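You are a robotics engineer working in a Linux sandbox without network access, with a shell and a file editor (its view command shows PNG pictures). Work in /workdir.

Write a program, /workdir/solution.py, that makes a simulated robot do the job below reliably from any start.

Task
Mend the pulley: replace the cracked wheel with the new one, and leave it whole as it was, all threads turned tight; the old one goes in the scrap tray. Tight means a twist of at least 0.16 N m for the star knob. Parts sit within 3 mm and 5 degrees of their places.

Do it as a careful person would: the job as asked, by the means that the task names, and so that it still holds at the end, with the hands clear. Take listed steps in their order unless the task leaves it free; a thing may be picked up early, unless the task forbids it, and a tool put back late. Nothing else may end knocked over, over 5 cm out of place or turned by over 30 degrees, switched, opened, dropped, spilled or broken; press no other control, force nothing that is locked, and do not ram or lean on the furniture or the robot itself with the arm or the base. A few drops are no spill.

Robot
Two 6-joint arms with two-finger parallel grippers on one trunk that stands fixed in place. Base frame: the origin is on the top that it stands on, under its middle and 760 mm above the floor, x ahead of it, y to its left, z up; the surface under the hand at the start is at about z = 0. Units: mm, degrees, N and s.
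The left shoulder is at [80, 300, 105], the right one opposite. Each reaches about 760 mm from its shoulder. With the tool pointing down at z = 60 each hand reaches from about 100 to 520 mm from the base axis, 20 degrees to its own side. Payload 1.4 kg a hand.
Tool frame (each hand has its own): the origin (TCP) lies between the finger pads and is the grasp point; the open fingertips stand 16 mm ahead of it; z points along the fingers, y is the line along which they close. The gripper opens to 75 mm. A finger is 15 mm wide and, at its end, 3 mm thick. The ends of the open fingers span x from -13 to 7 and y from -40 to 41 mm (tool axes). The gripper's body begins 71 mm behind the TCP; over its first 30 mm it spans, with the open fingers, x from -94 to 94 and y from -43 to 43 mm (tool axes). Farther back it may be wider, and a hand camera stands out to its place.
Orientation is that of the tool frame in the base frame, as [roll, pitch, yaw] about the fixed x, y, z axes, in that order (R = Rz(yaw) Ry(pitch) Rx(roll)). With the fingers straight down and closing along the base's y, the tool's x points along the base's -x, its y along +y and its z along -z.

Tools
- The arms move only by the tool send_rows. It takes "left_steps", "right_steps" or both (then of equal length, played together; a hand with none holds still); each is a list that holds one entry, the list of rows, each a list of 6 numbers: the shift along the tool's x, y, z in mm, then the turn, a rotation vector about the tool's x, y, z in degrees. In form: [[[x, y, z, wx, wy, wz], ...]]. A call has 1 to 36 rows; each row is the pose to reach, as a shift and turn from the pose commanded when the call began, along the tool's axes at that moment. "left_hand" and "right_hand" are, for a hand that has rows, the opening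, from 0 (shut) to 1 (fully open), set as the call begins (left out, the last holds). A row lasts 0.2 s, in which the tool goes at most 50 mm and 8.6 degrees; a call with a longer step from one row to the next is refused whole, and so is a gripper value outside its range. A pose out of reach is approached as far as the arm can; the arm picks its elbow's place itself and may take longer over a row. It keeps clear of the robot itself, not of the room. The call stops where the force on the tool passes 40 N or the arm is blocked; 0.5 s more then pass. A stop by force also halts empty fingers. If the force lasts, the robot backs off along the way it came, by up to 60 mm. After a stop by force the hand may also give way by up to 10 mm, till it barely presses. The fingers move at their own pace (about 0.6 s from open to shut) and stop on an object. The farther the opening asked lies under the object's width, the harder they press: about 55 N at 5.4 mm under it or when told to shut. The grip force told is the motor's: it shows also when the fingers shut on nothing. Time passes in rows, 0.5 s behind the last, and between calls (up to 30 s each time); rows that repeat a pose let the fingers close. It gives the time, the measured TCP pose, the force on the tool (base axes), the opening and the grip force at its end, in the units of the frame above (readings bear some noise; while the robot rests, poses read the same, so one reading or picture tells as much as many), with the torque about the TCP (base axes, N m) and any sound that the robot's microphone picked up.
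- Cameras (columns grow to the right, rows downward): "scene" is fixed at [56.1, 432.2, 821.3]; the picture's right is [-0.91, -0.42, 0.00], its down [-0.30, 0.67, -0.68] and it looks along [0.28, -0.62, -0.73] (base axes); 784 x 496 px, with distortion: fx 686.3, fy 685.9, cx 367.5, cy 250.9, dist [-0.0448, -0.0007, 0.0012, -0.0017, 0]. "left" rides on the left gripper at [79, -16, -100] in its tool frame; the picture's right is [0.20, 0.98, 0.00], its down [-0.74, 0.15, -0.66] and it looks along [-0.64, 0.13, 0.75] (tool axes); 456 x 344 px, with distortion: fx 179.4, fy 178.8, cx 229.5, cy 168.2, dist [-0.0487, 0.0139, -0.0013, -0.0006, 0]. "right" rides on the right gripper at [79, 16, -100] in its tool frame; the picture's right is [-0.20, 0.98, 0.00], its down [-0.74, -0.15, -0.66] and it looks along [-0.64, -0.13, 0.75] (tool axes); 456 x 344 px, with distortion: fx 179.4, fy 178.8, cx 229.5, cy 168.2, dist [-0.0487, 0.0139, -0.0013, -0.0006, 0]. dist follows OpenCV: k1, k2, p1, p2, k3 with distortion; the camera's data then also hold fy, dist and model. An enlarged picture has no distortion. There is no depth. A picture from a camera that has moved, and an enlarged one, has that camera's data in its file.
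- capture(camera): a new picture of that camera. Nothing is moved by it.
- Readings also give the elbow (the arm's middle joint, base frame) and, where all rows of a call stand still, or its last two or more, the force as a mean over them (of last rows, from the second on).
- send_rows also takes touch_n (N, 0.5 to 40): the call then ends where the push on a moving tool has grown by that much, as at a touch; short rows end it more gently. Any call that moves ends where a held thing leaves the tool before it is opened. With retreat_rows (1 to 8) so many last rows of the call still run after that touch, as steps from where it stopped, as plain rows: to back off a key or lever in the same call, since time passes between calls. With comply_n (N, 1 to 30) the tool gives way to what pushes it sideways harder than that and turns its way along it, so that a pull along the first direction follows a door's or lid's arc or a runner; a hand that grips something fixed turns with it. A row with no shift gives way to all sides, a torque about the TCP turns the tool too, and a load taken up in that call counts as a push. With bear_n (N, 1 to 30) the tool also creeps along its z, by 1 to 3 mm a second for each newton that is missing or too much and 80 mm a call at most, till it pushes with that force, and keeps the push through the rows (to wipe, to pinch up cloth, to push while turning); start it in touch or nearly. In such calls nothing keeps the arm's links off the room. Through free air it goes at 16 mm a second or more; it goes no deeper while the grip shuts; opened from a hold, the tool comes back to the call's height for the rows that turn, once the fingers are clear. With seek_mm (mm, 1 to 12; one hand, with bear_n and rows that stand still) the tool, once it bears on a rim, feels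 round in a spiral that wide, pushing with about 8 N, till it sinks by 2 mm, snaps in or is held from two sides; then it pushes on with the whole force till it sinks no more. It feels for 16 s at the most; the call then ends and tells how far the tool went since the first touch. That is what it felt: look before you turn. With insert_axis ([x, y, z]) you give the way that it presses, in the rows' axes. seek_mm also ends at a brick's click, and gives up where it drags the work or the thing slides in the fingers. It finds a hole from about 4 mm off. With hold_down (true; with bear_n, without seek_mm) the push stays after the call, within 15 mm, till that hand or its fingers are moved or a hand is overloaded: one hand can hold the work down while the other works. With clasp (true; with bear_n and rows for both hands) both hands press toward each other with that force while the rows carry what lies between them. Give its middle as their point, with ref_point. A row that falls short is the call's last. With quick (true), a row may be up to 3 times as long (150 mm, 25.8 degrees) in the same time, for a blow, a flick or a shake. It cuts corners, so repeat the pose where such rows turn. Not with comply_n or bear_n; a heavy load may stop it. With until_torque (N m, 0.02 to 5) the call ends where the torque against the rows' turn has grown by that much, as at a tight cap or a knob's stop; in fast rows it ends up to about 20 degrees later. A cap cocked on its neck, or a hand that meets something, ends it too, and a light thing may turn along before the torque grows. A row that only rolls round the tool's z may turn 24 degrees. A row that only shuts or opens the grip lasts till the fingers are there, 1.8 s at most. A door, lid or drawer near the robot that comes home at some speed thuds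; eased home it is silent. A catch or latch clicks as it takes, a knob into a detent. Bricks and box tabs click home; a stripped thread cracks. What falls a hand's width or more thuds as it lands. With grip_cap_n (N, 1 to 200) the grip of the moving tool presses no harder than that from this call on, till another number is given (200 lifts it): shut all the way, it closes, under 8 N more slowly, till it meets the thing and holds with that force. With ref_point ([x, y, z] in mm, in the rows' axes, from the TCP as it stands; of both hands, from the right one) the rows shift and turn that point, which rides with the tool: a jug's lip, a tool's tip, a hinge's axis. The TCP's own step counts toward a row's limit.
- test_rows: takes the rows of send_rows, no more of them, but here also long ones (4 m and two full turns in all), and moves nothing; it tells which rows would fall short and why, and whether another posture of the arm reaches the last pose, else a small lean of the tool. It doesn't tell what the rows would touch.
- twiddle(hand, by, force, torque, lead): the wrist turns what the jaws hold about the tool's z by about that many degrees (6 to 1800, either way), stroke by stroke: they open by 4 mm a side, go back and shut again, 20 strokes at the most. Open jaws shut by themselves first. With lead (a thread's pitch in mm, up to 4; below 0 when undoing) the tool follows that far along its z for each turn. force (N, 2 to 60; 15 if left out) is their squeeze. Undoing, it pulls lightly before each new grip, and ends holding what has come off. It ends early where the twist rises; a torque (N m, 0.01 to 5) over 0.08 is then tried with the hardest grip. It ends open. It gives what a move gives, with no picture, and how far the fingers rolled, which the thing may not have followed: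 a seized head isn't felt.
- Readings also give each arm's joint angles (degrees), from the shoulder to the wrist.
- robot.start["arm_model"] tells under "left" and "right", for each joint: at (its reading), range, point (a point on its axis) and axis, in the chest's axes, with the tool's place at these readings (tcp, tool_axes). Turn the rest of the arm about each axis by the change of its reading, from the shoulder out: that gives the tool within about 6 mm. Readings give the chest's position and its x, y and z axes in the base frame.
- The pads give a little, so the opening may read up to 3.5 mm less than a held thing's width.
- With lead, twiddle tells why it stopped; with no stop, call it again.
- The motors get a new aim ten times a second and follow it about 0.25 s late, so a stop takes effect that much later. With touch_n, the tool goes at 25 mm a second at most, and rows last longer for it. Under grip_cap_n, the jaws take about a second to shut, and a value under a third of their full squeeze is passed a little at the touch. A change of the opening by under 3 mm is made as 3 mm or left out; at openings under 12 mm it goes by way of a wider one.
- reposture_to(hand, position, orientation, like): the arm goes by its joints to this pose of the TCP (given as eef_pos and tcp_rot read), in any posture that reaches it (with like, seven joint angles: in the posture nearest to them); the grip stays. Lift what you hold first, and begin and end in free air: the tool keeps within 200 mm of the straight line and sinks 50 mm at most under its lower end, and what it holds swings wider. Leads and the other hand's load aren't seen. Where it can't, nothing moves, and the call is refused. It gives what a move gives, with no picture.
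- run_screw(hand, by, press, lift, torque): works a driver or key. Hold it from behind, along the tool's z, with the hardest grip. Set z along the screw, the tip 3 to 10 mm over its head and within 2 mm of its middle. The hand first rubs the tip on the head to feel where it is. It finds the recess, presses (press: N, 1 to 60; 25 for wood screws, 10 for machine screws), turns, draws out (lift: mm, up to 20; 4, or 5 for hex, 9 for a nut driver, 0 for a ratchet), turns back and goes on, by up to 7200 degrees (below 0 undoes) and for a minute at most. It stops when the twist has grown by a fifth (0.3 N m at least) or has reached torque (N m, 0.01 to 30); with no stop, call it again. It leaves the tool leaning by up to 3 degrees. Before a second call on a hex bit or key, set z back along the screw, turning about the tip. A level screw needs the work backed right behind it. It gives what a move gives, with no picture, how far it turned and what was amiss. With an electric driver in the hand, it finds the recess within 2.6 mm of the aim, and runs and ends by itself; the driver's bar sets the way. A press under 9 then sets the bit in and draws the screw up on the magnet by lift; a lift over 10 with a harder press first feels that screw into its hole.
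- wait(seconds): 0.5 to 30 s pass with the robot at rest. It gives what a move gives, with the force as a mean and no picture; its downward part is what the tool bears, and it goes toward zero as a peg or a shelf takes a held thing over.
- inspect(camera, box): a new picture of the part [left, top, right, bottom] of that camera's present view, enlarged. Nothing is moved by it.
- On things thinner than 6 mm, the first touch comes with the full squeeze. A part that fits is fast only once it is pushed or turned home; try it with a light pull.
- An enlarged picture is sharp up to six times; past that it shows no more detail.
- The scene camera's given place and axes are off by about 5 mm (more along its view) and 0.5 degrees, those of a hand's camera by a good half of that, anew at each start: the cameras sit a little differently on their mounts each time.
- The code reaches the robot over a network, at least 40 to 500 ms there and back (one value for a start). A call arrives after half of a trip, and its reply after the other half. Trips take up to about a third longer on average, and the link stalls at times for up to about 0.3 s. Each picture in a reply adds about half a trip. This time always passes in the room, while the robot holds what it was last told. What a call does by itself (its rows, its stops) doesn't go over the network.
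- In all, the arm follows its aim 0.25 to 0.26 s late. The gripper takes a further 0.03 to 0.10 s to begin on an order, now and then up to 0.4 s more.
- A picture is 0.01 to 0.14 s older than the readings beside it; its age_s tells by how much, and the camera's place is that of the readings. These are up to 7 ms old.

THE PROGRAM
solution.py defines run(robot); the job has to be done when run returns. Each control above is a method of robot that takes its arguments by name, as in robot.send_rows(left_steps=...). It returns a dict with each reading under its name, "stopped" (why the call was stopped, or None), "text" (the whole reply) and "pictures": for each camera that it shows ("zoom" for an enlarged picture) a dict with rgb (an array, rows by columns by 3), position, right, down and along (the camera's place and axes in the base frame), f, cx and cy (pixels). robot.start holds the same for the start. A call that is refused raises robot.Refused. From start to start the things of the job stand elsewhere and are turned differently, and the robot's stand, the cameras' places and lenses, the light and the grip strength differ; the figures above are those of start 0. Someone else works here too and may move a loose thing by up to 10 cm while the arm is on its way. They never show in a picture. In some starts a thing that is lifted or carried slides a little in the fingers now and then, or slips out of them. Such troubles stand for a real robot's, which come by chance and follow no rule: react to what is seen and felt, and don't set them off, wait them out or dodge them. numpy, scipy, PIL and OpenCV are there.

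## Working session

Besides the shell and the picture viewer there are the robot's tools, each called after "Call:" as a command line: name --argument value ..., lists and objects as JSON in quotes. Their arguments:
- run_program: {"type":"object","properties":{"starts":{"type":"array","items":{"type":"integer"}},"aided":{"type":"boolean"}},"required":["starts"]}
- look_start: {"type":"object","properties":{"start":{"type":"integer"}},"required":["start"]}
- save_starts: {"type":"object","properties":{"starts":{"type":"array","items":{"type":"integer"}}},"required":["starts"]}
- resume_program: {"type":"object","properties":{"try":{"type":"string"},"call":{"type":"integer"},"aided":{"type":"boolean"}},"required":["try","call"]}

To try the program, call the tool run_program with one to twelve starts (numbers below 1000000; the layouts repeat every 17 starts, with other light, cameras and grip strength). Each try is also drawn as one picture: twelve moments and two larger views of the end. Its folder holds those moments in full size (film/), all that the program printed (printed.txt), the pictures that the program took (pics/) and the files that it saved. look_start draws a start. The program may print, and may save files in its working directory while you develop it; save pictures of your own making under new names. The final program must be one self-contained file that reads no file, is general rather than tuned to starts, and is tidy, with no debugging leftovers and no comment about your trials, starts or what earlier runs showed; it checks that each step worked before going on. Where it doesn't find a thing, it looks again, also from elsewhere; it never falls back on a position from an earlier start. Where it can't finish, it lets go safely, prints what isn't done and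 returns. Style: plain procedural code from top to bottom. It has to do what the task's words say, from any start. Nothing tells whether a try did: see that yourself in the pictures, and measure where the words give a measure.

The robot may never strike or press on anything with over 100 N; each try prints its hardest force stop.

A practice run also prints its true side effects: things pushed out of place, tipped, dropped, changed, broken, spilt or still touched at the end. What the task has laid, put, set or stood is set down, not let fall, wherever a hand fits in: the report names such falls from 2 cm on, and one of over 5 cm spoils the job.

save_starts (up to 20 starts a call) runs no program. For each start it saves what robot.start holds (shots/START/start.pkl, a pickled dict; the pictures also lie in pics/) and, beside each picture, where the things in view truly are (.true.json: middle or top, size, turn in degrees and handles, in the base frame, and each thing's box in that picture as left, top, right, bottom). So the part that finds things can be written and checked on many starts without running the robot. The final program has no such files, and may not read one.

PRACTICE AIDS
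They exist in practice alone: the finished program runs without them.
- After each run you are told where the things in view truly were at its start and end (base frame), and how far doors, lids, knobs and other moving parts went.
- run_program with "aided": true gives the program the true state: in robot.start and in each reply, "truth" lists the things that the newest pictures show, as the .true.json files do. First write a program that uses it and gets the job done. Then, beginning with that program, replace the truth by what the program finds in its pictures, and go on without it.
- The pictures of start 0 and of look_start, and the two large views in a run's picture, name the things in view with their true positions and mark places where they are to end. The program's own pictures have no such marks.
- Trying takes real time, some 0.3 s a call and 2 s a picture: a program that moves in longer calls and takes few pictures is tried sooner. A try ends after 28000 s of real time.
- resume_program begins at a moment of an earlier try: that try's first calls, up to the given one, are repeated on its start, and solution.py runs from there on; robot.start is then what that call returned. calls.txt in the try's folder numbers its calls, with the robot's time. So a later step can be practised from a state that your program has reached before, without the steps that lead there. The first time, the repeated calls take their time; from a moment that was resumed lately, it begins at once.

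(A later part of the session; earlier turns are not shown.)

```bash
cd /workdir; cat src/a_geo.py src/c_parts.py src/e_arm.py
```

```text
from itertools import product

import cv2
import numpy as np
from scipy.ndimage import maximum_filter1d
from scipy.optimize import least_squares
from scipy.spatial.transform import Rotation

inv = np.linalg.inv
norm = np.linalg.norm


# ---------------------------------------------------------------- poses (mm, degrees)

def turn(v):
    """Rotation matrix of a rotation vector."""
    return cv2.Rodrigues(np.radians(np.asarray(v, float)))[0]


def turn_of(R):
    """Rotation vector of a rotation matrix."""
    return np.degrees(Rotation.from_matrix(R[:3, :3]).as_rotvec())


def pose(R, p):
    T = np.eye(4)
    T[:3, :3], T[:3, 3] = R, p
    return T


def level(p, yaw=0.0):
    return pose(turn([0, 0, yaw]), p)


def apply(T, points):
    return np.asarray(points, float) @ T[:3, :3].T + T[:3, 3]


def raised(T, dz):
    return level([0, 0, dz]) @ T


def nudged(T, x, centre):
    """T turned by x[3:] about centre and shifted by x[:3], in base axes."""
    R = turn(x[3:])
    return pose(R @ T[:3, :3], centre + x[:3] + R @ (T[:3, 3] - centre))


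def change(A, B, point=(0, 0, 0)):
    """Shift of a point and turn that lead from pose A to pose B, in base axes."""
    return np.r_[apply(B, point) - apply(A, point), turn_of(B[:3, :3] @ A[:3, :3].T)]


def yaw_of(T):
    return np.degrees(np.arctan2(T[1, 0], T[0, 0]))


def heading(T):
    """Yaw of a tool pose."""
    return np.degrees(np.arctan2(-T[0, 1], T[1, 1]))


def lean_of(T):
    """Forward lean of a tool pose."""
    return np.degrees(np.arctan2(-T[2, 0], -T[2, 2]))


def tilt_of(T):
    return np.degrees(np.arccos(np.clip(T[2, 2], -1, 1)))


def wrap(angle, period=360):
    return (angle + period / 2) % period - period / 2


def tool_at(p, yaw, lean):
    """Tool pose with the fingers pointing down, leaning forward about their closing line."""
    return pose(turn([0, 0, yaw]) @ turn([0, -lean, 0]) @ np.diag([-1.0, 1, -1]), p)


def between(A, B, mm, degrees):
    """Evenly spaced poses from A (left out) to B."""
    d = change(A, B)
    n = int(max(1, np.ceil(norm(d[:3]) / mm), np.ceil(norm(d[3:]) / degrees)))
    return [nudged(A, d * k / n, A[:3, 3]) for k in range(1, n + 1)]


def post(x):
    return shape(rod(6.45, 12, 72, x, 0, [12, 72.2]), rod(4, 72, 81.5, x, 0, step=1.5), rim(circle(1.8, x), 85.2))


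def fingers(gap):
    finger = np.array([[1, 0, 0, 8.5], [0, 0, 1, 17], [0, 0, -1, 80], [-1, 0, 1, 24], [0, -1, 0, 0.5 - gap / 2],
                       [0, 1, 0.25, 9 + gap / 2]])
    return shape({'solids': [finger, finger * [1, -1, 1, 1]]}, solid(oblong(87, 130, -31), -120, -53))


BLOCK = shape(slab(oblong(152, 100, r=12), 2.4, 11.5), rim(oblong(50.4, 11.3, 0, -41.7), 11.6, 2),
              rod(21.4, 2.5, 11.5, 0, 68, [11.5]), rim(circle(11, 0, 68), 12), post(58.1), post(-58.1),
              rim(circle(11.7), 15.8), rod(4.95, 16, 94, step=2), rim(circle(3.95), 96.2))
COVER = shape(slab(oblong(140, 35.7), 0.2, 8), rim(circle(4.8, 58.2), 8), rim(circle(4.8, -58.2), 8), rim(circle(5.7), 8))
WHEEL = shape(rim(circle(44), 13.7), rim(circle(44), 30.3), solid(circle(43, n=24), 13.7, 30), rim(circle(35.6), 32),
              rod(14.85, 31, 43.3, rims=[43.3], step=2), rod(14.85, 0.7, 13, rims=[0.7], step=2),
              rim(circle(8.45), 44, 2), rim(circle(5.4), 44, 2))
SPACER = shape(rod(12.5, 0.7, 11.4, rims=[0.7, 11.4], step=1.5), rim(circle(5.8), 12, 1.5))
KNOB = shape(rod(10.8, 0, 14, rims=[0], step=1.5), rim(star(21.1, 1.97), 14.7, 1.5), rim(star(21.1, 1.97), 25.5, 1.5),
             solid(circle(19, n=12), 14.7, 26), rim(circle(5), 0, 1.5))
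PARTS_TRAY = shape(rim(oblong(200, 300, r=10), 14, 6), rim(oblong(195, 295, r=7), 14.4, 6),
                   rim(oblong(7.5, 59.5, 32, -100), 14), rim(oblong(7.5, 59.5, -32, -100), 14),
                   rim(circle(4.5, 42.5, -25.5), 12.5), rim(circle(4.5, -42.5, -25.5), 12.5))
SCRAP_TRAY = shape(rim(oblong(170, 170, r=12), 33, 5), rim(oblong(164, 164, r=9), 34, 5))

# middle: height of its middle; top: height of its widest upper edges; radius: room it takes;
# period: degrees after which it looks the same (0: round); paint: its colour and a ring (radius, height) that has it;
# seat: height of its underside on the axle; hold: height at which it is held; depth: how far the fingertips go past
# that; width: between the fingers; leans: how far the fingers may lean from its axis
THING = {
    'block': dict(form=BLOCK, middle=50, top=11.5, radius=90, period=360),
    'parts tray': dict(form=PARTS_TRAY, middle=14, top=14, radius=170, period=360),
    'scrap tray': dict(form=SCRAP_TRAY, middle=34, top=33.5, radius=115, period=90, paint=('orange', 70, 25)),
    'old wheel': dict(form=WHEEL, middle=22, top=31, radius=45, period=0, paint=('pale', 39, 31),
                      seat=16, hold=37, depth=1.5, width=29.5, leans=50),
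    'new wheel': dict(form=WHEEL, middle=22, top=31, radius=45, period=0, paint=('blue', 39, 31),
                      seat=16, hold=37, depth=1.5, width=29.5, leans=50),
    'spacer': dict(form=SPACER, middle=6, top=11.5, radius=13, period=0, paint=('brass', 9, 12),
                   seat=60, hold=6, depth=2.5, width=25, leans=90),
    'cover': dict(form=COVER, middle=4, top=8, radius=72, period=180,
                  seat=72, hold=4, depth=7, width=36, leans=70),
    'knob': dict(form=KNOB, middle=14, top=25.5, radius=23, period=60, paint=('red', 14, 26),
                 seat=81, hold=20, depth=11, width=43, leans=180)}
# hue, its spread, least and most saturation
PAINT = {'red': (2, 14, 0.45, 1), 'orange': (21, 11, 0.55, 1), 'brass': (43, 14, 0.45, 1), 'blue': (220, 25, 0.35, 1),
         'pale': (0, 180, 0, 0.45)}
AXLE_TOP, THREAD_TOP, PITCH = 96, 90, 1.5
TIP = np.array([1.0, 0, 16])        # the point between the fingertips, in the tool frame
# ---------------------------------------------------------------- arms
# Poses are true ones unless they are called "read": the two differ by the joints' zero
# errors, which calibrate() finds together with the hand cameras' mounts.

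ARM = {}        # hand -> kinematics, calibration and commanded pose
CAMERA = {}     # camera -> its first picture
NOW = {}        # the robot and its newest readings
JOINTS = [0, 1, 3, 4, 5, 6]
OTHER = {'left': 'right', 'right': 'left'}


class Mishap(Exception):
    """Something went wrong that a new attempt may put right."""


def read_pose(hand):
    return pose(Rotation.from_euler('xyz', NOW[hand + '_tcp_rot'], degrees=True).as_matrix(), NOW[hand + '_eef_pos'])


def read_joints(hand):
    return np.array(NOW[hand + '_joint angles'], float)[JOINTS]


def camera_pose(pic):
    return pose(Rotation.from_matrix(np.c_[pic['right'], pic['down'], pic['along']]).as_matrix(), pic['position'])


def seen_from(pic, C):
    return dict(pic, position=C[:3, 3], right=C[:3, 0], down=C[:3, 1], along=C[:3, 2])


def set_up(robot):
    NOW.update(robot.start, robot=robot)
    CAMERA.update(robot.start['pictures'])
    chest = pose(np.array(NOW['chest axes']).T, NOW['chest position'])
    for hand, model in robot.start['arm_model'].items():
        axes = np.array(model['axis'])[JOINTS] @ chest[:3, :3].T
        mount = inv(read_pose(hand)) @ camera_pose(robot.start['pictures'][hand])
        ARM[hand] = {
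            'at': np.array(model['at'])[JOINTS], 'range': np.array(model['range'])[JOINTS],
            'points': apply(chest, np.array(model['point'])[JOINTS]), 'axes': axes / norm(axes, axis=1)[:, None],
            'tool': chest @ pose(Rotation.from_matrix(np.array(model['tool_axes']).T).as_matrix(), model['tcp']),
            'read mount': mount, 'mount': mount, 'zero': np.zeros(6), 'command': read_pose(hand)}


def forward(hand, q, jacobian=False):
    arm, T, axes, points = ARM[hand], np.eye(4), [], []
    for axis, point, angle in zip(arm['axes'], arm['points'], q - arm['at']):
        axes.append(T[:3, :3] @ axis)
        points.append(apply(T, point))
        R = turn(axis * angle)
        T = T @ pose(R, point - R @ point)
    T = T @ arm['tool']
    if not jacobian:
        return T
    return T, np.vstack([np.radians(np.cross(axes, T[:3, 3] - np.array(points))).T, np.array(axes).T])


def foot(hand):
    return ARM[hand]['points'][0] * [1, 1, 0]


def bearing(hand, p):
    """Direction from the arm's foot to a point."""
    d = p - foot(hand)
    return np.degrees(np.arctan2(d[1], d[0]))


def solve(hand, T):
    """Joint angles for a pose, or None."""
    arm = ARM[hand]
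    q, way = arm['at'].copy(), bearing(hand, T[:3, 3])
    q[0] = way * arm['axes'][0][2]
    q[5] = wrap(heading(T) - way) * arm['axes'][5][2]
    for _ in range(15):
        F, J = forward(hand, q, True)
        error = change(F, T)
        if np.abs(error).max() < 0.02:
            return q
        step = np.linalg.solve(J.T @ J + 1e-3 * np.eye(6), J.T @ error)
        q += step * min(1, 20 / np.abs(step).max())
    return None


def slack(hand, *poses):
    """Degrees left to the nearest joint limit, over all the poses."""
    low, high = ARM[hand]['range'].T
    least = 180
    for T in poses:
        q = solve(hand, T)
        if q is None:
            return -90
        least = min(least, (q - low).min(), (high - q).min(), q[2] - 20)
    return least


def correction(hand, q, zero):
    return forward(hand, q + zero) @ inv(forward(hand, q))


def tool_pose(hand):
    return correction(hand, read_joints(hand), ARM[hand]['zero']) @ read_pose(hand)


def as_read(hand, T):
    q = solve(hand, T)
    if q is None:
        return inv(correction(hand, read_joints(hand), ARM[hand]['zero'])) @ T
    return forward(hand, q - ARM[hand]['zero'])


def aimed(hand):
    """The pose that the hand was last told to go to."""
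    return correction(hand, read_joints(hand), ARM[hand]['zero']) @ ARM[hand]['command']


def send(hand, poses, gap=None, **options):
    """Play poses as rows; gap is the opening in mm. Returns why the hand stopped, or None."""
    if gap is not None:
        options[hand + '_hand'] = float(np.clip(gap / 75, 0, 1))
    rows = [ARM[hand]['command']]
    for T in poses:
        rows += between(rows[-1], as_read(hand, T), 45, 8.4)
    for first in range(1, len(rows), 36):
        reads = rows[first:first + 36]
        steps = [inv(ARM[hand]['command']) @ T for T in reads]
        options[hand + '_steps'] = [[np.r_[D[:3, 3], turn_of(D)].tolist() for D in steps]]
        NOW.update(NOW['robot'].send_rows(**options))
        stopped = NOW['stopped']
        ARM[hand]['command'] = read_pose(hand) if stopped or 'out of reach' in NOW['text'] else reads[-1]
        if stopped and held_by(hand):
            pause(1)
        check_hold(hand)
        if stopped:
            return stopped
    return None


def move(hand, *poses, mm=25, degrees=6, rest=2, **options):
    """Go through the poses in straight lines, so many mm and degrees a row."""
    rows = [aimed(hand)]
    for T in poses:
        rows += between(rows[-1], T, mm, degrees)
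    return send(hand, rows[1:] + rows[-1:] * rest, **options)


def grip(hand, gap, force=200):
    send(hand, [aimed(hand)] * 3, gap=gap, grip_cap_n=force)
    return NOW[hand + '_finger_gap']


def pause(seconds=0.5):
    NOW.update(NOW['robot'].wait(seconds=seconds))


def picture(camera, point, radius):
    """An enlarged picture of what lies within radius of a point."""
    view = CAMERA[camera]
    if camera in ARM:
        view = seen_from(view, tool_pose(camera) @ ARM[camera]['mount'])
    size = np.array(view['rgb'].shape[1::-1], float)
    middle = np.array([view['cx'], view['cy']])
    depth = max(30, (point - view['position']) @ view['along'])
    half = size * np.clip(view['f'] * max(radius, 40) / depth / size[1], 1 / 12, 0.5)
    centre = project(view, point) - middle
    centre *= 1 + view['dist'][0] * min(2, (norm(centre) / view['f']) ** 2)
    centre = np.clip(middle + centre, half, size - half)
    box = np.rint(np.r_[centre - half, centre + half]).astype(int).tolist()
    pic = NOW['robot'].inspect(camera=camera, box=box)['pictures']['zoom']
    if camera not in ARM:
        return pic
    arm, q = ARM[camera], read_joints(camera)
    read = camera_pose(pic) @ inv(arm['read mount'])
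    tool = correction(camera, q, arm['zero']) @ read
    return dict(seen_from(pic, tool @ arm['mount']), hand=camera, joints=q, read=read, tool=tool)


def calibrate(views, block):
    """Joint zeros and camera mounts from (picture, block pose in it) pairs; returns the block's pose, or None
    if the views disagree."""
    hands = sorted({pic['hand'] for pic, _ in views})
    sigma = np.r_[np.tile([2.0] * 6 + [3.0] * 3 + [0.35] * 3, len(hands)), 50, 50, 50]
    relative = [inv(camera_pose(pic)) @ T for pic, T in views]

    def unpack(x):
        arms = {h: (p[:6], pose(turn(p[9:]), p[6:9]) @ ARM[h]['read mount'])
                for h, p in zip(hands, x[:-3].reshape(-1, 12))}
        return arms, level([block[0, 3] + x[-3], block[1, 3] + x[-2], 0], yaw_of(block) + x[-1])

    def misfit(x):
        arms, B = unpack(x)
        out = [x / sigma]
        for (pic, _), T in zip(views, relative):
            zero, mount = arms[pic['hand']]
            seen = correction(pic['hand'], pic['joints'], zero) @ pic['read'] @ mount @ T
            out.append(change(B, seen, [0, 0, 60]) / [0.6, 0.6, 0.6, 0.2, 0.2, 0.2])
        return np.concatenate(out)

    best = least_squares(misfit, np.zeros(len(sigma)), loss='soft_l1', f_scale=2, x_scale=sigma, max_nfev=15)
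    if (norm(best.fun[len(sigma):].reshape(-1, 6), axis=1) > 10).sum() > 2:
        return None
    arms, B = unpack(best.x)
    for hand, (zero, mount) in arms.items():
        ARM[hand].update(zero=zero, mount=mount)
    return B
```

```bash
cd /workdir; cat src/g_way.py src/h_find.py
```

```text
# ---------------------------------------------------------------- finding the way

FINGER = [(-6, 0, 16), (8, 0, 16), (-6, 4, 16), (8, 4, 16), (-12, 9, 0), (8, 9, 0), (-25, 16, -30), (8, 16, -30)]
BODY = ([(x, y, -71) for x in (-94, -47, 0, 47, 94) for y in (-43, 0, 43)]
        + [(x, y, -53) for x in (-70, -30, 10) for y in (-65, 0, 65)] + [(110, y, -85) for y in (-40, 0, 40)])
ROOM = 22       # mm by which the open fingers are wider than a part


def hand_points(hand, gap):
    """Points on the outside of a hand and of what it holds, in the tool frame."""
    return np.vstack([BODY, *[[(x, side * (gap / 2 + y), z) for x, y, z in FINGER] for side in (-1, 1)],
                      *[edge_points(name, HELD[name][1])[::6] for name in held_by(hand)]])


def obstacles(*ignored):
    """Points on all that stands about."""
    names = [name for name in (*PLACE, *(SEATED if 'block' in PLACE else ())) if name not in ignored]
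    return np.vstack([np.zeros((1, 3))] + [edge_points(name, where(name)) for name in names])


def crowding(points, cloud, margin):
    """How much the points come within a margin of the obstacles, which reach down to the table."""
    d = points[:, None] - cloud
    d[..., 2] = d[..., 2].clip(0)
    return np.square((1 - norm(d, axis=2).min(1) / margin).clip(0)).sum()


def headroom(points, cloud):
    """How far points have to rise to pass well over all that is near them."""
    d = cloud - points[:, None]
    ground = 95 if LOST else 4
    return max(0, 20 + d[..., 2][norm(d[..., :2], axis=2) < 30].max(initial=ground - points[:, 2].min()))


def take_up_sag(hand):
    """Count the place where the soft arm has come to rest as the one it was sent to."""
    ARM[hand]['command'] = pose(ARM[hand]['command'][:3, :3], read_pose(hand)[:3, 3])


def way_to(hand, T):
    """Poses from the hand's to T: on a straight line where the joints allow it, else with the joints turning evenly."""
    way = [aimed(hand)] + between(aimed(hand), T, 20, 7)
    start, end = solve(hand, way[0]), solve(hand, T)
    if start is None or end is None or (slack(hand, *way) > 0 and abs(end[5] - start[5]) < 150):
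        return way
    return [forward(hand, q) for q in np.linspace(start, end, int(np.abs(end - start).max() / 4) + 2)]


def travel(hand, T, gap=None):
    """Go to a pose, or to over it where something stands there, passing over all that is in the way."""
    points, cloud = hand_points(hand, gap or NOW[hand + '_finger_gap']), obstacles()
    way = way_to(hand, T)
    least = np.array([U[2, 3] + headroom(apply(U, points), cloud) for U in way])
    heights = maximum_filter1d(least, 3)
    heights = np.minimum(np.maximum.accumulate(heights), np.maximum.accumulate(heights[::-1])[::-1])
    poses = [raised(U, z - U[2, 3]) for U, z in zip(way + [T], np.r_[heights, least[-1]])]
    if move(hand, *poses, degrees=8, gap=gap):
        move(hand, raised(aimed(hand), 20))
        raise Mishap(f'the {hand} hand was stopped on its way')
    take_up_sag(hand)


def lookout(hand, point, turned=0):
    """A pose from which the hand's camera has a point and its surroundings in view, if asked from one side."""
    way, back = bearing(hand, point), 90 - 0.8 * point[2]
    distance = np.clip(norm((point - foot(hand))[:2]), 125 + back, 350 + back)
    return tool_at(foot(hand) + turn([0, 0, way]) @ ([distance, 0, 170] - turn([0, 0, turned]) @ [back, 0, 0]),
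                   way + turned, 20)


def station(hand, T):
    """Bring a hand to a pose unless it is about there; an empty one opens wide."""
    if norm(change(aimed(hand), T)) > 15:
        travel(hand, T, None if held_by(hand) else 75)


def retire(hand):
    station(hand, lookout(hand, foot(hand) + [290, 0, 0]))


# ---------------------------------------------------------------- searching

SPOTS = [np.array([x, y, 0.0]) for x, y in
         [(330, 0), (330, 240), (330, -240), (170, 0), (170, 200), (170, -200), (460, 0), (460, 240), (460, -240)]]
# views of the block for the calibration: turn from the arm's own direction, lean, distance and height
VIEWS = [(0, 20, 90, 180), (-50, 25, 60, 160), (-80, 10, 30, 150), (-30, 0, 60, 150), (30, 30, 20, 160),
         (60, 0, 50, 150), (80, 15, 30, 150), (0, 12, 10, 150)]
LOOSE = [20, 20, 20, 20, 20, 20]
BRIGHT = ('knob', 'spacer', 'new wheel')        # parts that their colour gives away


def within_reach(point):
    return 0 < point[0] < 530 and abs(point[1]) < 420


def nearest_hand(point):
    return min(ARM, key=lambda hand: norm(point - foot(hand)) + 200 * len(held_by(hand)))


def look_over(hand, point, turned=0):
    retire(OTHER[hand])
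    station(hand, lookout(hand, np.clip(point, [100, -290, 0], [480, 360, 100]), turned))


def ray_through(pic, uv):
    return pic['along'] + ((uv[0] - pic['cx']) * pic['right'] + (uv[1] - pic['cy']) * pic['down']) / pic['f']


def at_height(pic, ray, height):
    return pic['position'] + ray * (height - pic['position'][2]) / min(ray[2], -0.05)


def centred(name, R, middle):
    """Pose of a thing that is turned like that, with its middle at a point."""
    return pose(R, middle - R[:, 2] * THING[name]['middle'])


def centroid(hull):
    moments = cv2.moments(hull)
    return np.array([moments['m10'], moments['m01']]) / moments['m00']


def overlap(a, b):
    common = max(0, cv2.intersectConvexConvex(a, b)[0])
    return common / (cv2.contourArea(a) + cv2.contourArea(b) - common)


def silhouette(pic, name, T):
    return cv2.convexHull(project(pic, edge_points(name, T)).astype(np.float32))


def patches(pic, name, point):
    """Convex outlines of the patches that have a part's colour and about its size, the nearest to a point first."""
    mask = cv2.morphologyEx(paint_mask(pic, name).astype(np.uint8), cv2.MORPH_OPEN, np.ones((3, 3)))
    found = []
    for contour in cv2.findContours(mask, cv2.RETR_EXTERNAL, cv2.CHAIN_APPROX_SIMPLE)[0]:
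        hull = cv2.convexHull(contour).astype(np.float32)
        behind = at_height(pic, ray_through(pic, centroid(hull)), 45)
        radius = THING[name]['radius'] * pic['f'] / ((behind - pic['position']) @ pic['along'])
        if 0.3 < cv2.contourArea(hull) / radius ** 2 < 12:
            found.append((norm(behind - point), hull))
    return [hull for _, hull in sorted(found, key=lambda r: r[0])]


def attitudes(name, step):
    """Rotations that point a part's axis every way."""
    spins = range(0, 60, 15) if name == 'knob' else [0]
    return [turn([0, 0, a]) @ turn([0, b, 0]) @ turn([0, 0, c]) for b in range(0, 181 if name == 'knob' else 91, step)
            for a in np.arange(0, 360, step / max(0.01, np.sin(np.radians(b)))) for c in spins]


def shaped_like(pic, name, hull):
    """Poses that give a part about that outline, each with its axis pointing another way."""
    middle, depth, ranked, poses = centroid(hull), 250, [], []
    ray = ray_through(pic, middle)
    for R in attitudes(name, 10):
        own = silhouette(pic, name, centred(name, R, pic['position'] + depth * ray))
        scale = np.sqrt(cv2.contourArea(own) / cv2.contourArea(hull))
        T = centred(name, R, pic['position'] + depth * ((scale + 1) * ray - ray_through(pic, centroid(own))))
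        ranked.append((overlap(silhouette(pic, name, T), hull), T))
    for _, T in sorted(ranked, key=lambda r: -r[0]):
        if len(poses) < 20 and all(T[:3, 2] @ U[:3, 2] < 0.96 for U in poses):
            poses.append(T)
    return poses


def tumbled(pic, name, guess):
    """Poses that a part in line with a guess may have, at any height and however it lies."""
    part, ray, poses = THING[name], middle_of(name, guess) - pic['position'], []
    ray /= norm(ray)
    if name in BRIGHT:
        poses = [T for hull in patches(pic, name, middle_of(name, guess))[:2] for T in shaped_like(pic, name, hull)]
        rotations = attitudes(name, 360)
    elif name == 'cover':
        across = np.cross(ray, guess[:3, 0])
        rotations = [turn(ray * a) @ turn(across * b / norm(across)) @ guess[:3, :3] @ turn([c, 0, 0])
                     for a in (-4, 0, 4) for b in range(-48, 49, 12) for c in range(-60, 61, 30)]
    else:
        rotations = attitudes(name, 15)
    rotations = [R for R in rotations if abs(R[:, 2] @ ray) > 0.3] or rotations
    for height in range(10, 111, 20):
        poses += slide(pic, part['form'], [centred(name, R, at_height(pic, ray, height)) for R in rotations],
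                       [0, 0, part['middle']], 12 + 0.3 * part['radius'], ())
    return poses


def likeness(pic, name, T):
    """How well a picture shows what marks a part out (0 to 1): its colour's outline, or else its bores."""
    if name in BRIGHT:
        own = silhouette(pic, name, T)
        return max([0] + [overlap(own, hull) for hull in patches(pic, name, T[:3, 3])])
    form = THING[name]['form']
    bores = dict(form, rods=[], edges=[edge for edge in form['edges'] if np.ptp(edge[:, 0]) < 20])
    facing = abs(T[:3, 2] @ (T[:3, 3] - pic['position'])) > 0.3 * norm(T[:3, 3] - pic['position'])
    return refine([pic], bores, T, T, [0.3] * 6, [0, 0, 0], in_the_way(name), (2,))[1] * facing * painted(pic, name, T)


def best_of(pic, name, poses):
    """How well a picture bears out each of the poses that a part may have (0 to 1), the best first."""
    form, others, ranked = THING[name]['form'], in_the_way(name), []
    for T in poses:
        T, share = refine([pic], form, T, T, LOOSE, [0, 0, THING[name]['middle']], others)
        if name != 'knob' and T[2, 2] < 0:
            T = centred(name, T[:3, :3] @ turn([180, 0, 0]), middle_of(name, T))
        uv, lowest = project(pic, edge_points(name, T)), edge_points(name, T)[:, 2].min()
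        if within_reach(T[:3, 3]) and -20 < lowest < 110:
            inside = ((uv > 0) & (uv < pic['rgb'].shape[1::-1])).all(1).mean()
            shown = inside * len(outline(pic, form, T, others)) / (len(outline(pic, form, T)) + 1)
            ranked.append((share * min(1, 0.3 + shown) * min(1, 1.15 + lowest / 25) * likeness(pic, name, T), T))
    return sorted(ranked, key=lambda r: -r[0])


def likely(pic, name, centre, span):
    """Poses at which a picture may show the block or a tray within span of a point, the best first."""
    thing = THING[name]
    found = [match(pic, name, guess, [20, 20, 8, 4, 4, 30], 8)
             for guess in scan(pic, thing['form'], thing['top'], thing['period'], centre, span)]
    return [T for T, share in sorted(found, key=lambda r: -r[1]) if share > 0.45]


def leads(pic, name, centre):
    """Rough poses at which a picture may show a part round a point."""
    part, poses = THING[name], []
    if name in BRIGHT:
        points = [at_height(pic, ray_through(pic, centroid(hull)), 45) for hull in patches(pic, name, centre)]
        return [centred(name, np.eye(3), point) for point in points if within_reach(point)][:5]
    guesses = [T for height in (4, 16, 45, 72, 90)
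               for T in scan(pic, part['form'], part['top'], part['period'], centre + [0, 0, height], 130)]
    for merit, T in best_of(pic, name, guesses):
        if merit > 0.1 and all(norm(change(U, T)[:3]) > 20 for U in poses):
            poses.append(T)
    return poses[:3]


def alike(name, A, B):
    parallel = A[:3, 2] @ B[:3, 2]
    return norm(middle_of(name, A) - middle_of(name, B)) < 16 and (parallel if name == 'knob' else abs(parallel)) > 0.94


def examine(hand, name, guess):
    """Pose of a part that the hand's camera has in line with a guess, once two views agree on it, or None."""
    seen, side = [], np.copysign(45, guess[1, 3])
    for turned in (None, side, 0):
        if turned is not None:
            look_over(hand, middle_of(name, guess), turned)
        pic = picture(hand, middle_of(name, guess), 1.2 * THING[name]['radius'] + 25)
        merit, T = (best_of(pic, name, [guess] + tumbled(pic, name, guess)) + [(0, guess)])[0]
        if merit < 0.3 and not seen:
            return None
        if merit > 0.5:
            if any(alike(name, T, U) for U in seen):
                return T
            seen.append(T)
        if merit > 0.3:
            guess = T
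    return None


def note_part(hand, name, T):
    """Take down where a part has come to lie, which may be on the axle."""
    relative, seat = inv(PLACE['block']) @ T, THING[name]['seat']
    highest = THREAD_TOP if name == 'knob' else seat
    if tilt_of(relative) < 8 and norm(relative[:2, 3]) < 12 and seat - 8 < relative[2, 3] < highest + 8:
        note(name, PLACE, T)
        confirm(hand, 'block')
        note(name, SEATED, np.clip(relative[2, 3], seat, highest))
        seen = sight(hand, name, ON_AXLE, 5)
        if seen is not None and (name != 'cover' or abs(wrap(yaw_of(inv(PLACE['block']) @ seen), 180)) < 3):
            return note_height(name, (inv(PLACE['block']) @ seen)[2, 3])
    return note(name, PLACE, T)


def spot_part(hand, name, spot):
    """Look for a part round a point, and closely where it was last if that is near; returns whether it is found."""
    looks = [(spot, guess) for guess in leads(picture(hand, spot + [0, 0, 20], 140 + THING[name]['radius']), name, spot)]
    if norm((LOST[name][:3, 3] - spot)[:2]) < 100:
        looks.append((LOST[name][:3, 3], LOST[name]))
    for point, guess in looks:
        look_over(hand, point)
        T = examine(hand, name, guess)
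        if T is not None:
            note_part(hand, name, T)
            return True
    return False


def spot_fixture(hand, name, spot):
    """Look for the block or a tray round a point; returns whether it is found."""
    radius = THING[name]['radius']
    for guess in likely(picture(hand, spot + [0, 0, 20], 140 + radius), name, spot, 130)[:3]:
        look_over(hand, guess[:3, 3])
        T, share = match(picture(hand, middle_of(name, guess), 1.1 * radius + 20), name, guess, [20, 20, 8, 3, 3, 30], 20)
        if share > 0.65:
            note(name, PLACE, T)
            return True
    return False


def find(name):
    """Look for a thing, first where it was last, with either hand, then all over the table."""
    start = LOST[name][:3, 3] * [1, 1, 0]
    views = [(nearest_hand(spot), spot) for spot in [start] + sorted(SPOTS, key=lambda spot: norm(spot - start))]
    for hand, spot in [views[0], (OTHER[views[0][0]], start), *views[1:]]:
        look_over(hand, spot)
        if (spot_part if 'seat' in THING[name] else spot_fixture)(hand, name, spot):
            return
    raise RuntimeError(f'the {name} is nowhere to be seen')


def survey():
    """Look at the block from many sides, to learn how far the arms truly are from their readings."""
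    views = []
    for hand in ARM:
        retire(OTHER[hand])
        way, seen = bearing(hand, on_axle(0)), []
        for turned, lean, back, height in VIEWS:
            T = tool_at(on_axle(0) * [1, 1, 0] + turn([0, 0, way + turned]) @ [-back, 0, height], way + turned, lean)
            poses = [level(turn([0, 0, way]) @ [-pull, 0, 0]) @ T for pull in range(0, 200, 15)]
            travel(hand, next((T for T in poses if slack(hand, T) > 4), lookout(hand, on_axle(0))))
            pic = picture(hand, on_axle(35), 95)
            B = measure(pic, 'block', PLACE['block'], [10, 10, 10, 4, 4, 4], 40)
            if B is not None:
                PLACE['block'] = B
                seen.append((pic, B))
        if len(seen) < 6:
            lose('block', 'is not where it was')
        views += seen
    B = calibrate(views, PLACE['block'])
    if B is None:
        lose('block', 'did not stand still')
    PLACE['block'] = B
    return True
```

```bash
cd /workdir; cat src/j_hand.py
```

```text
# ---------------------------------------------------------------- handling

SQUEEZE = 30    # N
MAST = np.array([[0, 0, 400]])
MISSED = []     # grasps that have failed since the last one that worked


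def gripping(name, T, yaw, lean):
    """Tool pose with the fingers round a part at that pose, turned and leaning as seen from the part."""
    return T @ tool_at([0, 0, THING[name]['hold']], yaw, lean) @ level([0, 0, THING[name]['depth']] - TIP)


def placing(name, p, yaw):
    """Tool pose, turned to that yaw, that holds the part in the hand upright with its underside at a point."""
    relative = inv(HELD[name][1])
    return level(p, yaw - heading(relative)) @ relative


def spun(T, centre, angle):
    return nudged(T, np.r_[0, 0, 0, 0, 0, angle], centre)


def lengthwise(hand, T):
    """Yaw with which a hand can close across something long that lies at that pose."""
    return yaw_of(T) + 180 * (abs(wrap(yaw_of(T) - bearing(hand, T[:3, 3]))) > 100)


def yaw_at_axle(hand, name):
    return lengthwise(hand, PLACE['block']) if name == 'cover' else bearing(hand, on_axle(0))


def push(hand):
    """Upward force on the hand."""
    return NOW[hand + '_ft_force'][2]


def close_in(hand, T, point=TIP):
    """Come down on a pose, taking out on the way what the soft joints leave. Ends early at a touch; returns how far
    over the pose the hand is."""
    spare, free = 4, []
    while spare:
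        error, aim, before = change(tool_pose(hand), T, point), aimed(hand), tool_pose(hand)[2, 3]
        if error[2] > -1.2 and norm(error[:2]) < 0.7:
            break
        down = np.clip(min(-2.5, 0.5 * error[2]), error[2], 0) if error[2] < 0 else 0
        step = np.r_[0.7 * error[:2], down, 0.7 * error[3:] * (np.abs(error[3:]) > 0.45)]
        free.append(push(hand))
        if move(hand, nudged(aim, step, apply(aim, point)), mm=5) or push(hand) > max(0, np.median(free)) + 7:
            move(hand, raised(aimed(hand), 3))
            break
        spare -= before - tool_pose(hand)[2, 3] < 1
    take_up_sag(hand)
    return -change(tool_pose(hand), T, point)[2]


def lower(hand, distance):
    """Lower the hand till it bears on something, which should be after that distance. Returns by how much it
    stopped short of there."""
    goal, free = tool_pose(hand)[2, 3] - distance, [max(0, push(hand))]
    while (left := tool_pose(hand)[2, 3] - goal) > -15:
        step = np.clip(min(left - 4, distance - left - 3), 2, 7)
        stopped = move(hand, raised(aimed(hand), -step), mm=3)
        left, force = tool_pose(hand)[2, 3] - goal, push(hand) - np.median(free[-3:])
        if stopped or force > (5 if left < 3 else 11):
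            break
        if force < 2.5:
            free.append(push(hand))
    return left


def draw_up(hand, distance, limit=13):
    """Lift the hand; goes back down and returns False if what it holds will not come."""
    start, gone = aimed(hand), 0
    while gone < distance:
        gone = min(distance, gone + np.clip(gone - 4, 2, 15))
        if move(hand, raised(start, gone), mm=4) or push(hand) < -limit:
            move(hand, start, mm=4)
            return False
    return True


def clasp(hand, name, force=SQUEEZE):
    """Shut the fingers on a part, and on nothing else."""
    if not -6 < grip(hand, 0, force) - THING[name]['width'] < (4 if name == 'knob' else 0.8):
        grip(hand, THING[name]['width'] + ROOM)
        lose('block' if name in SEATED else name, 'is not under the fingers')


def release(hand, name, record, value):
    """Open the fingers and lift them clear."""
    note(name, record, value)
    grip(hand, THING[name]['width'] + ROOM)
    travel(hand, aimed(hand))


def cheapest(hand, options):
    """Of (cost, pose) pairs the best one, with a cost added where the arm hardly gets to the pose or over it."""
    best = np.inf, None
    for cost, G in sorted(options, key=lambda option: option[0]):
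        if cost >= best[0]:
            break
        cost += 3 * max(0, 5 - slack(hand, G, raised(G, 35))) + 40 * crowding(apply(G, BODY), MAST, 90)
        best = (cost, G) if cost < best[0] else best
    return best


def pinched(G, width, cloud):
    """How many points of the obstacles the fingers would close on, along with a part of that width."""
    x, y, z = apply(inv(G), cloud).T
    return np.sum((np.abs(x + 1) < 11) & (np.abs(np.abs(y) - width / 2 - 4) < 8) & (np.abs(z + 12) < 40))


def grasp(hand, name):
    """The cost and pose of a hand's best grasp on a part: best is one that can also hold it over the axle."""
    part, T = THING[name], where(name)
    points, cloud, options = hand_points(hand, part['width'] + ROOM), obstacles(name), []
    floor = min(6, edge_points(name, T)[:, 2].min() + 0.5)
    ways = list(product(range(-50, 51, 25), (0, 180)) if name == 'cover' else product([0], range(0, 360, 15)))
    for lean in range(-part['leans'], part['leans'] + 1, 5):
        over = gripping(name, level(on_axle(AXLE_TOP + 22)), yaw_at_axle(hand, name), lean)
        awkward = abs(lean - 20) / 10 + np.clip(6 - slack(hand, over), 0, 6) + max(0, abs(lean) - 145)
        for along, yaw in ways:
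            G = gripping(name, T @ level([along, 0, 0]), yaw, lean)
            G = raised(G, max(0, floor - apply(G, TIP)[2] + 7 * abs(G[2, 0])))
            if G[2, 2] < -0.55 and apply(G, BODY)[:, 2].min() > 10:
                askew = 15 * abs(G[2, 1]) + abs(wrap(heading(G) - bearing(hand, G[:3, 3]))) / 60 + abs(along) / 3
                tight = 10 * crowding(apply(G, points), cloud, 10)
                tight += min(25, 5 * pinched(G, part['width'], cloud)) * (name not in SEATED)
                missed = sum(max(0, 15 - norm(change(G, U)) / 2) for U in MISSED)
                options.append((awkward + askew + tight + missed, G))
    return cheapest(hand, options)


def reach_for(hand, name, G):
    """Bring the open fingers round a part, at a pose that a look from just above it puts right."""
    travel(hand, G, THING[name]['width'] + ROOM)
    before = where(name)
    confirm(hand, 'block' if name in SEATED else name)
    shift = change(before, where(name), [0, 0, THING[name]['hold']]) * [1, 1, 1, 0, 0, name == 'cover']
    if norm(shift) > 20:
        raise Mishap(f'the {name} has moved')
    if close_in(hand, nudged(G, shift, apply(G, TIP))) > 9:
        lose('block' if name in SEATED else name, 'is not under the fingers')


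def take(hand, name):
    """Take a part up, with the other hand where it lies too badly for this one."""
    cost, G = grasp(hand, name)
    if cost > 30 and (other := grasp(OTHER[hand], name))[0] < cost - 15:
        hand, (cost, G) = OTHER[hand], other
    if G is None:
        raise RuntimeError(f'the {name} lies where no hand can take it')
    if norm(tool_pose(OTHER[hand])[:2, 3] - G[:2, 3]) < 260:
        retire(OTHER[hand])
    MISSED.append(G)
    reach_for(hand, name, G)
    clasp(hand, name)
    T = where(name)
    note(name, HELD, (hand, inv(tool_pose(hand)) @ T))
    if not draw_up(hand, max(12, (AXLE_TOP + 8 - T[2, 3]) * (norm((T[:3, 3] - on_axle(0))[:2]) < 14))):
        release(hand, name, PLACE, T)
        lose(name, 'does not come up')
    MISSED.clear()


def see_in_hand(hand, name):
    """Bring a held part's place between the fingers up to date; returns the picture that shows it."""
    guess = where(name)
    pic = picture(hand, middle_of(name, guess), THING[name]['radius'] + 18)
    T = measure(pic, name, guess, [5, 5, 5, 6, 6, 30])
    if T is None:
        return None
    HELD[name] = hand, inv(tool_pose(hand)) @ T
    return pic


def resting_pose(hand, name, tray):
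    """Tool pose that sets the held part down, as upright as the hand can, on a free place in a tray; with no tray,
    on the table between the arms."""
    points, cloud, options = hand_points(hand, THING[name]['width'] + ROOM), obstacles(), []
    upright = placing(name, np.zeros(3), 0)
    for most in range(48, 19, -2):
        G = upright @ pose(turn([0, lean_of(upright) - np.clip(lean_of(upright), -most, most), 0]), np.zeros(3))
        T = G @ HELD[name][1]
        G = level(-np.r_[middle_of(name, T)[:2], edge_points(name, T)[:, 2].min()]) @ G
        if apply(G, BODY)[:, 2].min() > 13:
            break
    if tray is None:
        spots = [np.array([x, y, 0.0]) for x in range(120, 351, 38) for y in range(-90, 91, 30)]
    elif tray == 'scrap tray':
        spots = [apply(PLACE[tray], [0, 0, 4])]
    else:
        spots = [apply(PLACE[tray], [u, v, 4]) for u in range(-60, 61, 20) for v in range(-20, 121, 20)]
        if name == 'cover':
            rails = PLACE[tray] @ level([0, -100, 14])
            U = level(rails[:3, 3], lengthwise(hand, rails)) @ G
            options.append((crowding(apply(U, points), obstacles(tray), 6) - 1, U))
    for p in spots:
        for turned in (0, -40, 40, -85, 85):
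            U = level(p, bearing(hand, p) + turned) @ G
            options.append((crowding(apply(U, points), cloud, 25) + abs(turned) / 200 + norm(p - on_axle(0)) / 500, U))
    return cheapest(hand, options)[1]


def set_down(hand, name, tray):
    G = resting_pose(hand, name, tray)
    travel(hand, raised(G, 20))
    if tray:
        before = PLACE[tray]
        confirm(hand, tray)
        shift = change(before, PLACE[tray], apply(inv(before), G[:3, 3]))
        if norm(shift) > 20:
            raise Mishap(f'the {tray} has moved')
        G = level(shift[:3]) @ G
    see_in_hand(hand, name)
    if lower(hand, 9 + close_in(hand, raised(G, 9))) > 12:
        raise Mishap(f'something is in the way of the {name}')
    move(hand, raised(aimed(hand), 1))
    release(hand, name, PLACE, where(name))
    if tilt_of(PLACE[name]) > 10:
        lose(name, 'is not upright yet')
    confirm(hand, name)


def watch(hand, name):
    """Measure a held part and the block against each other, with both hands' cameras."""
    B = measure(picture(hand, on_axle(75), 85), 'block', PLACE['block'], [10, 10, 10, 2, 2, 4])
    if B is None:
        lose('block', 'is not where it was')
    PLACE['block'] = B
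    pics = [see_in_hand(hand, name)]
    if pics[0] is None:
        check_hold(hand)
        raise Mishap(f'the {name} cannot be made out in the hand')
    side = picture(OTHER[hand], on_axle(75), 85)
    seen = measure(side, 'block', B, [10, 10, 10, 2, 2, 4])
    if seen is not None:
        pics.append(seen_from(side, B @ inv(seen) @ camera_pose(side)))
    T, share = refine(pics, THING[name]['form'], where(name), where(name), [5, 5, 5, 6, 6, 0.1],
                      [0, 0, THING[name]['middle']], in_the_way(name), (5, 3, 2, 2))
    if share > 0.55:
        HELD[name] = hand, inv(tool_pose(hand)) @ T
    return inv(PLACE['block']) @ where(name)


def over_axle(name, height):
    """Pose of the hand that puts its part square over the axle, with its underside at that height."""
    relative = inv(PLACE['block']) @ where(name)
    relative = pose(turn(np.degrees(np.cross(relative[:3, 2], [0, 0, 1]))), [0, 0, 0]) @ relative
    yaw = 180 * round(yaw_of(relative) / 180) if name == 'cover' else yaw_of(relative)
    return PLACE['block'] @ level([0, 0, height], yaw) @ inv(HELD[name][1])


def thread_on(hand, name, seat):
    """Line a held part up over the axle's tip and lower it to its seat."""
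    relative = watch(hand, name)
    for _ in range(4):
        close_in(hand, over_axle(name, AXLE_TOP + 2), HELD[name][1][:3, 3])
        relative = watch(hand, name)
        if norm(relative[:2, 3]) < 1 and tilt_of(relative) < 1.5:
            break
    short = lower(hand, relative[2, 3] - seat)
    for _ in range(4):
        if short < 3 or short > AXLE_TOP - 3 - seat:
            break
        start = raised(aimed(hand), 1.5)
        move(hand, spun(start, on_axle(0), 3), spun(start, on_axle(0), -3), start, degrees=2)
        short = lower(hand, where(name)[2, 3] - on_axle(seat)[2])
    if abs(short) > 4:
        move(hand, raised(aimed(hand), AXLE_TOP + 10 - seat - short), mm=4)
        raise Mishap(f'the {name} does not go on the axle')


def can_mount(hand, name):
    G = placing(name, on_axle(AXLE_TOP + 14), yaw_at_axle(hand, name))
    return -5 < lean_of(G) < 45 and norm((G[:3, 3] - on_axle(0))[:2]) < 20 and slack(hand, G) > 0


def mount(hand, name):
    way = bearing(OTHER[hand], on_axle(0))
    station(OTHER[hand], tool_at(on_axle(0) + turn([0, 0, way]) @ [-150, 0, 190], way, 40))
    travel(hand, placing(name, on_axle(AXLE_TOP + 14), yaw_at_axle(hand, name)))
    if name == 'knob':
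        thread_on(hand, name, THREAD_TOP)
        note(name, SEATED, THREAD_TOP)
        retire(OTHER[hand])
        twist(hand, wrap(bearing(hand, on_axle(0)) - 40 - heading(aimed(hand))))
        release(hand, name, SEATED, SEATED[name])
    else:
        thread_on(hand, name, THING[name]['seat'])
        move(hand, raised(aimed(hand), 1))
        release(hand, name, SEATED, THING[name]['seat'])
    note_height(name, height_on_axle(hand, name))
```

```bash
cd /workdir; cat src/k_knob.py src/y_job.py
```

```text
# ---------------------------------------------------------------- the knob

def stance(hand):
    """Lean and half the sweep with which a hand can turn the knob and lift it off."""
    p = on_axle(THREAD_TOP)
    for swing in (60, 45, 30, 15):
        for lean in (20, 25, 30, 15):
            ends = [gripping('knob', level(p), bearing(hand, p) + turned, lean) for turned in (-swing, swing)]
            if slack(hand, *ends, *[raised(G, 28) for G in ends]) > 3:
                return lean, swing
    raise RuntimeError('the knob is out of reach')


def round_knob(hand, turned, lean):
    return gripping('knob', level(on_axle(SEATED['knob'])), bearing(hand, on_axle(0)) + turned, lean)


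def regrip(hand, turned, lean, look, force):
    """Let go of the knob, go round it and take it anew, if asked after a look at how high it stands."""
    start, angle = aimed(hand), wrap(bearing(hand, on_axle(0)) + turned - heading(aimed(hand)))
    poses = [spun(start, on_axle(0), a) for a in np.linspace(0, angle, int(abs(angle) / 8) + 2)[1:-1]]
    if send(hand, [start] * 4 + poses + [round_knob(hand, turned, lean)] * 3, gap=60, grip_cap_n=200):
        raise Mishap('the hand was stopped on its way round the knob')
    if look:
        SEATED['knob'] = height_on_axle(hand, 'knob')
        close_in(hand, round_knob(hand, turned, lean))
    clasp(hand, 'knob', force)


def twist(hand, angle, rate=8, torque=0.2):
    """Turn the knob in the fingers, following its thread. Returns whether its resistance ended the turn."""
    start, before = aimed(hand), heading(tool_pose(hand))
    poses = [raised(spun(start, on_axle(0), a), a * PITCH / 360)
             for a in np.linspace(0, angle, int(np.ceil(abs(angle) / rate)) + 1)[1:]]
    stopped = send(hand, poses + poses[-1:], until_torque=torque)
    SEATED['knob'] += wrap(heading(tool_pose(hand)) - before) * PITCH / 360
    return bool(stopped)


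def unscrew(hand):
    """Undo the knob till it comes off in the hand."""
    lean, swing = stance(hand)
    reach_for(hand, 'knob', round_knob(hand, -swing, lean))
    for count in range(2700 // swing):
        regrip(hand, -swing, lean, count % 5 == 0, SQUEEZE if count == 0 else 20)
        blocked = twist(hand, 2 * swing, 8 if count else 3.5, 0.45)
        if SEATED['knob'] > THREAD_TOP - 1.7:
            if draw_up(hand, 12, 8):
                note('knob', HELD, (hand, inv(tool_pose(hand)) @ raised(where('knob'), 12)))
                return
            if blocked:
                twist(hand, -swing)
    release(hand, 'knob', SEATED, SEATED['knob'])
    raise RuntimeError('the knob does not come off')


def tighten(hand, lean, swing, idle):
    """Turn the knob on in small steps till its resistance has risen well over that of the free thread."""
    regrip(hand, swing / 2, lean, True, SQUEEZE)
    start = aimed(hand)
    for angle in np.arange(1.5, swing, 1.5):
        move(hand, spun(start, on_axle(0), -angle))
        if NOW[hand + '_torque'][2] > idle + 0.27:
            return True
    return False


def screw_down(hand):
    """Run the knob down on the cover and turn it tight."""
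    retire(OTHER[hand])
    (lean, swing), seat, idle = stance(hand), THING['knob']['seat'], []
    reach_for(hand, 'knob', round_knob(hand, swing, lean))
    for count in range(2700 // swing):
        regrip(hand, swing, lean, count % 5 == 0, 20)
        if not twist(hand, -2 * swing, 3.5 if SEATED['knob'] < seat + 2 else 8):
            idle.append(NOW[hand + '_torque'][2])
        elif tighten(hand, lean, swing, np.median(idle or [0.1])):
            release(hand, 'knob', SEATED, SEATED['knob'])
            if height_on_axle(hand, 'knob') > seat + 2:
                raise RuntimeError('the knob is stuck above its seat')
            return True
    release(hand, 'knob', SEATED, SEATED['knob'])
    raise RuntimeError('the knob does not get tight')


# ---------------------------------------------------------------- the job

def arrived(name, goal):
    if goal == 'block':
        return name in SEATED and (name == 'knob' or SEATED[name] == THING[name]['seat'])
    if name not in PLACE or tilt_of(PLACE[name]) > 10:
        return False
    inside = [40, 40] if goal == 'scrap tray' else [90, 140]
    return (np.abs(apply(inv(PLACE[goal]), PLACE[name][:3, 3]))[:2] < inside).all()


def bring(hand, name, goal):
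    """Bring a part to the block's axle or to a tray. One that has fallen badly is first set down where this hand can
    take it well."""
    if not arrived(name, goal):
        if name == 'knob' and name in SEATED:
            retire(OTHER[hand])
            unscrew(hand)
        elif name not in HELD:
            take(hand, name)
        if not held_by(hand):
            set_down(OTHER[hand], name, None)
            retire(OTHER[hand])
        elif goal == 'block' and can_mount(hand, name):
            mount(hand, name)
        else:
            set_down(hand, name, 'parts tray' if goal == 'block' else goal)
    return arrived(name, goal)


def look_round():
    """Find the new wheel and the trays, beginning in front of the arms."""
    for name, y in (('new wheel', 240), ('parts tray', 240), ('scrap tray', -240)):
        if name not in PLACE:
            note(name, LOST, level([350, y, 0]))
            find(name)
    return True


def check_scrap():
    """See that the old wheel still lies in the scrap tray."""
    if 'old wheel' not in HELD:
        look_over('right', PLACE['scrap tray'][:3, 3])
        confirm('right', 'scrap tray')
        confirm('right', 'old wheel')
    return bring('right', 'old wheel', 'scrap tray')


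def persist(step, *arguments):
    """Do a step till it has worked, looking for what is lost before each attempt."""
    for _ in range(14):
        try:
            for name in sorted(LOST, key=lambda name: name != 'block'):
                find(name)
            if step(*arguments):
                return
        except Mishap as mishap:
            print(f'Trying again: {mishap}.')
    raise RuntimeError('too many attempts have failed')


def stand_back():
    """Set down what is still held, and take both hands away."""
    for hand in ARM:
        try:
            for name in held_by(hand):
                lower(hand, where(name)[2, 3])
                release(hand, name, PLACE, where(name))
            if NOW[hand + '_grasp_force'] > 5:
                grip(hand, 65)
            retire(hand)
        except (Mishap, NOW['robot'].Refused) as trouble:
            print(f'The {hand} hand could not be taken away: {trouble}.')


STEPS = [('measure the arms at the block', survey),
         ('find the new wheel and the trays', look_round),
         ('take the knob off', bring, 'left', 'knob', 'parts tray'),
         ('take the cover off', bring, 'left', 'cover', 'parts tray'),
         ('take the spacer off', bring, 'left', 'spacer', 'parts tray'),
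         ('put the old wheel in the scrap tray', bring, 'right', 'old wheel', 'scrap tray'),
         ('fit the new wheel', bring, 'left', 'new wheel', 'block'),
         ('fit the spacer', bring, 'left', 'spacer', 'block'),
         ('fit the cover', bring, 'left', 'cover', 'block'),
         ('set the knob on', bring, 'left', 'knob', 'block'),
         ('turn the knob tight', screw_down, 'left'),
         ('check the scrap tray', check_scrap)]


def run(robot):
    set_up(robot)
    SEATED.update({name: THING[name]['seat'] for name in ('old wheel', 'spacer', 'cover', 'knob')})
    guesses = likely(CAMERA['scene'], 'block', np.array([280.0, 0, 0]), 200)
    LOST['block'] = guesses[0] if guesses else level(SPOTS[0])
    steps = list(STEPS)
    try:
        while steps:
            persist(*steps[0][1:])
            steps.pop(0)
        print('The pulley is mended.')
    except (RuntimeError, robot.Refused) as trouble:
        print(f'Stopped: {trouble}. Not done: {"; ".join(step[0] for step in steps)}.')
    stand_back()
```

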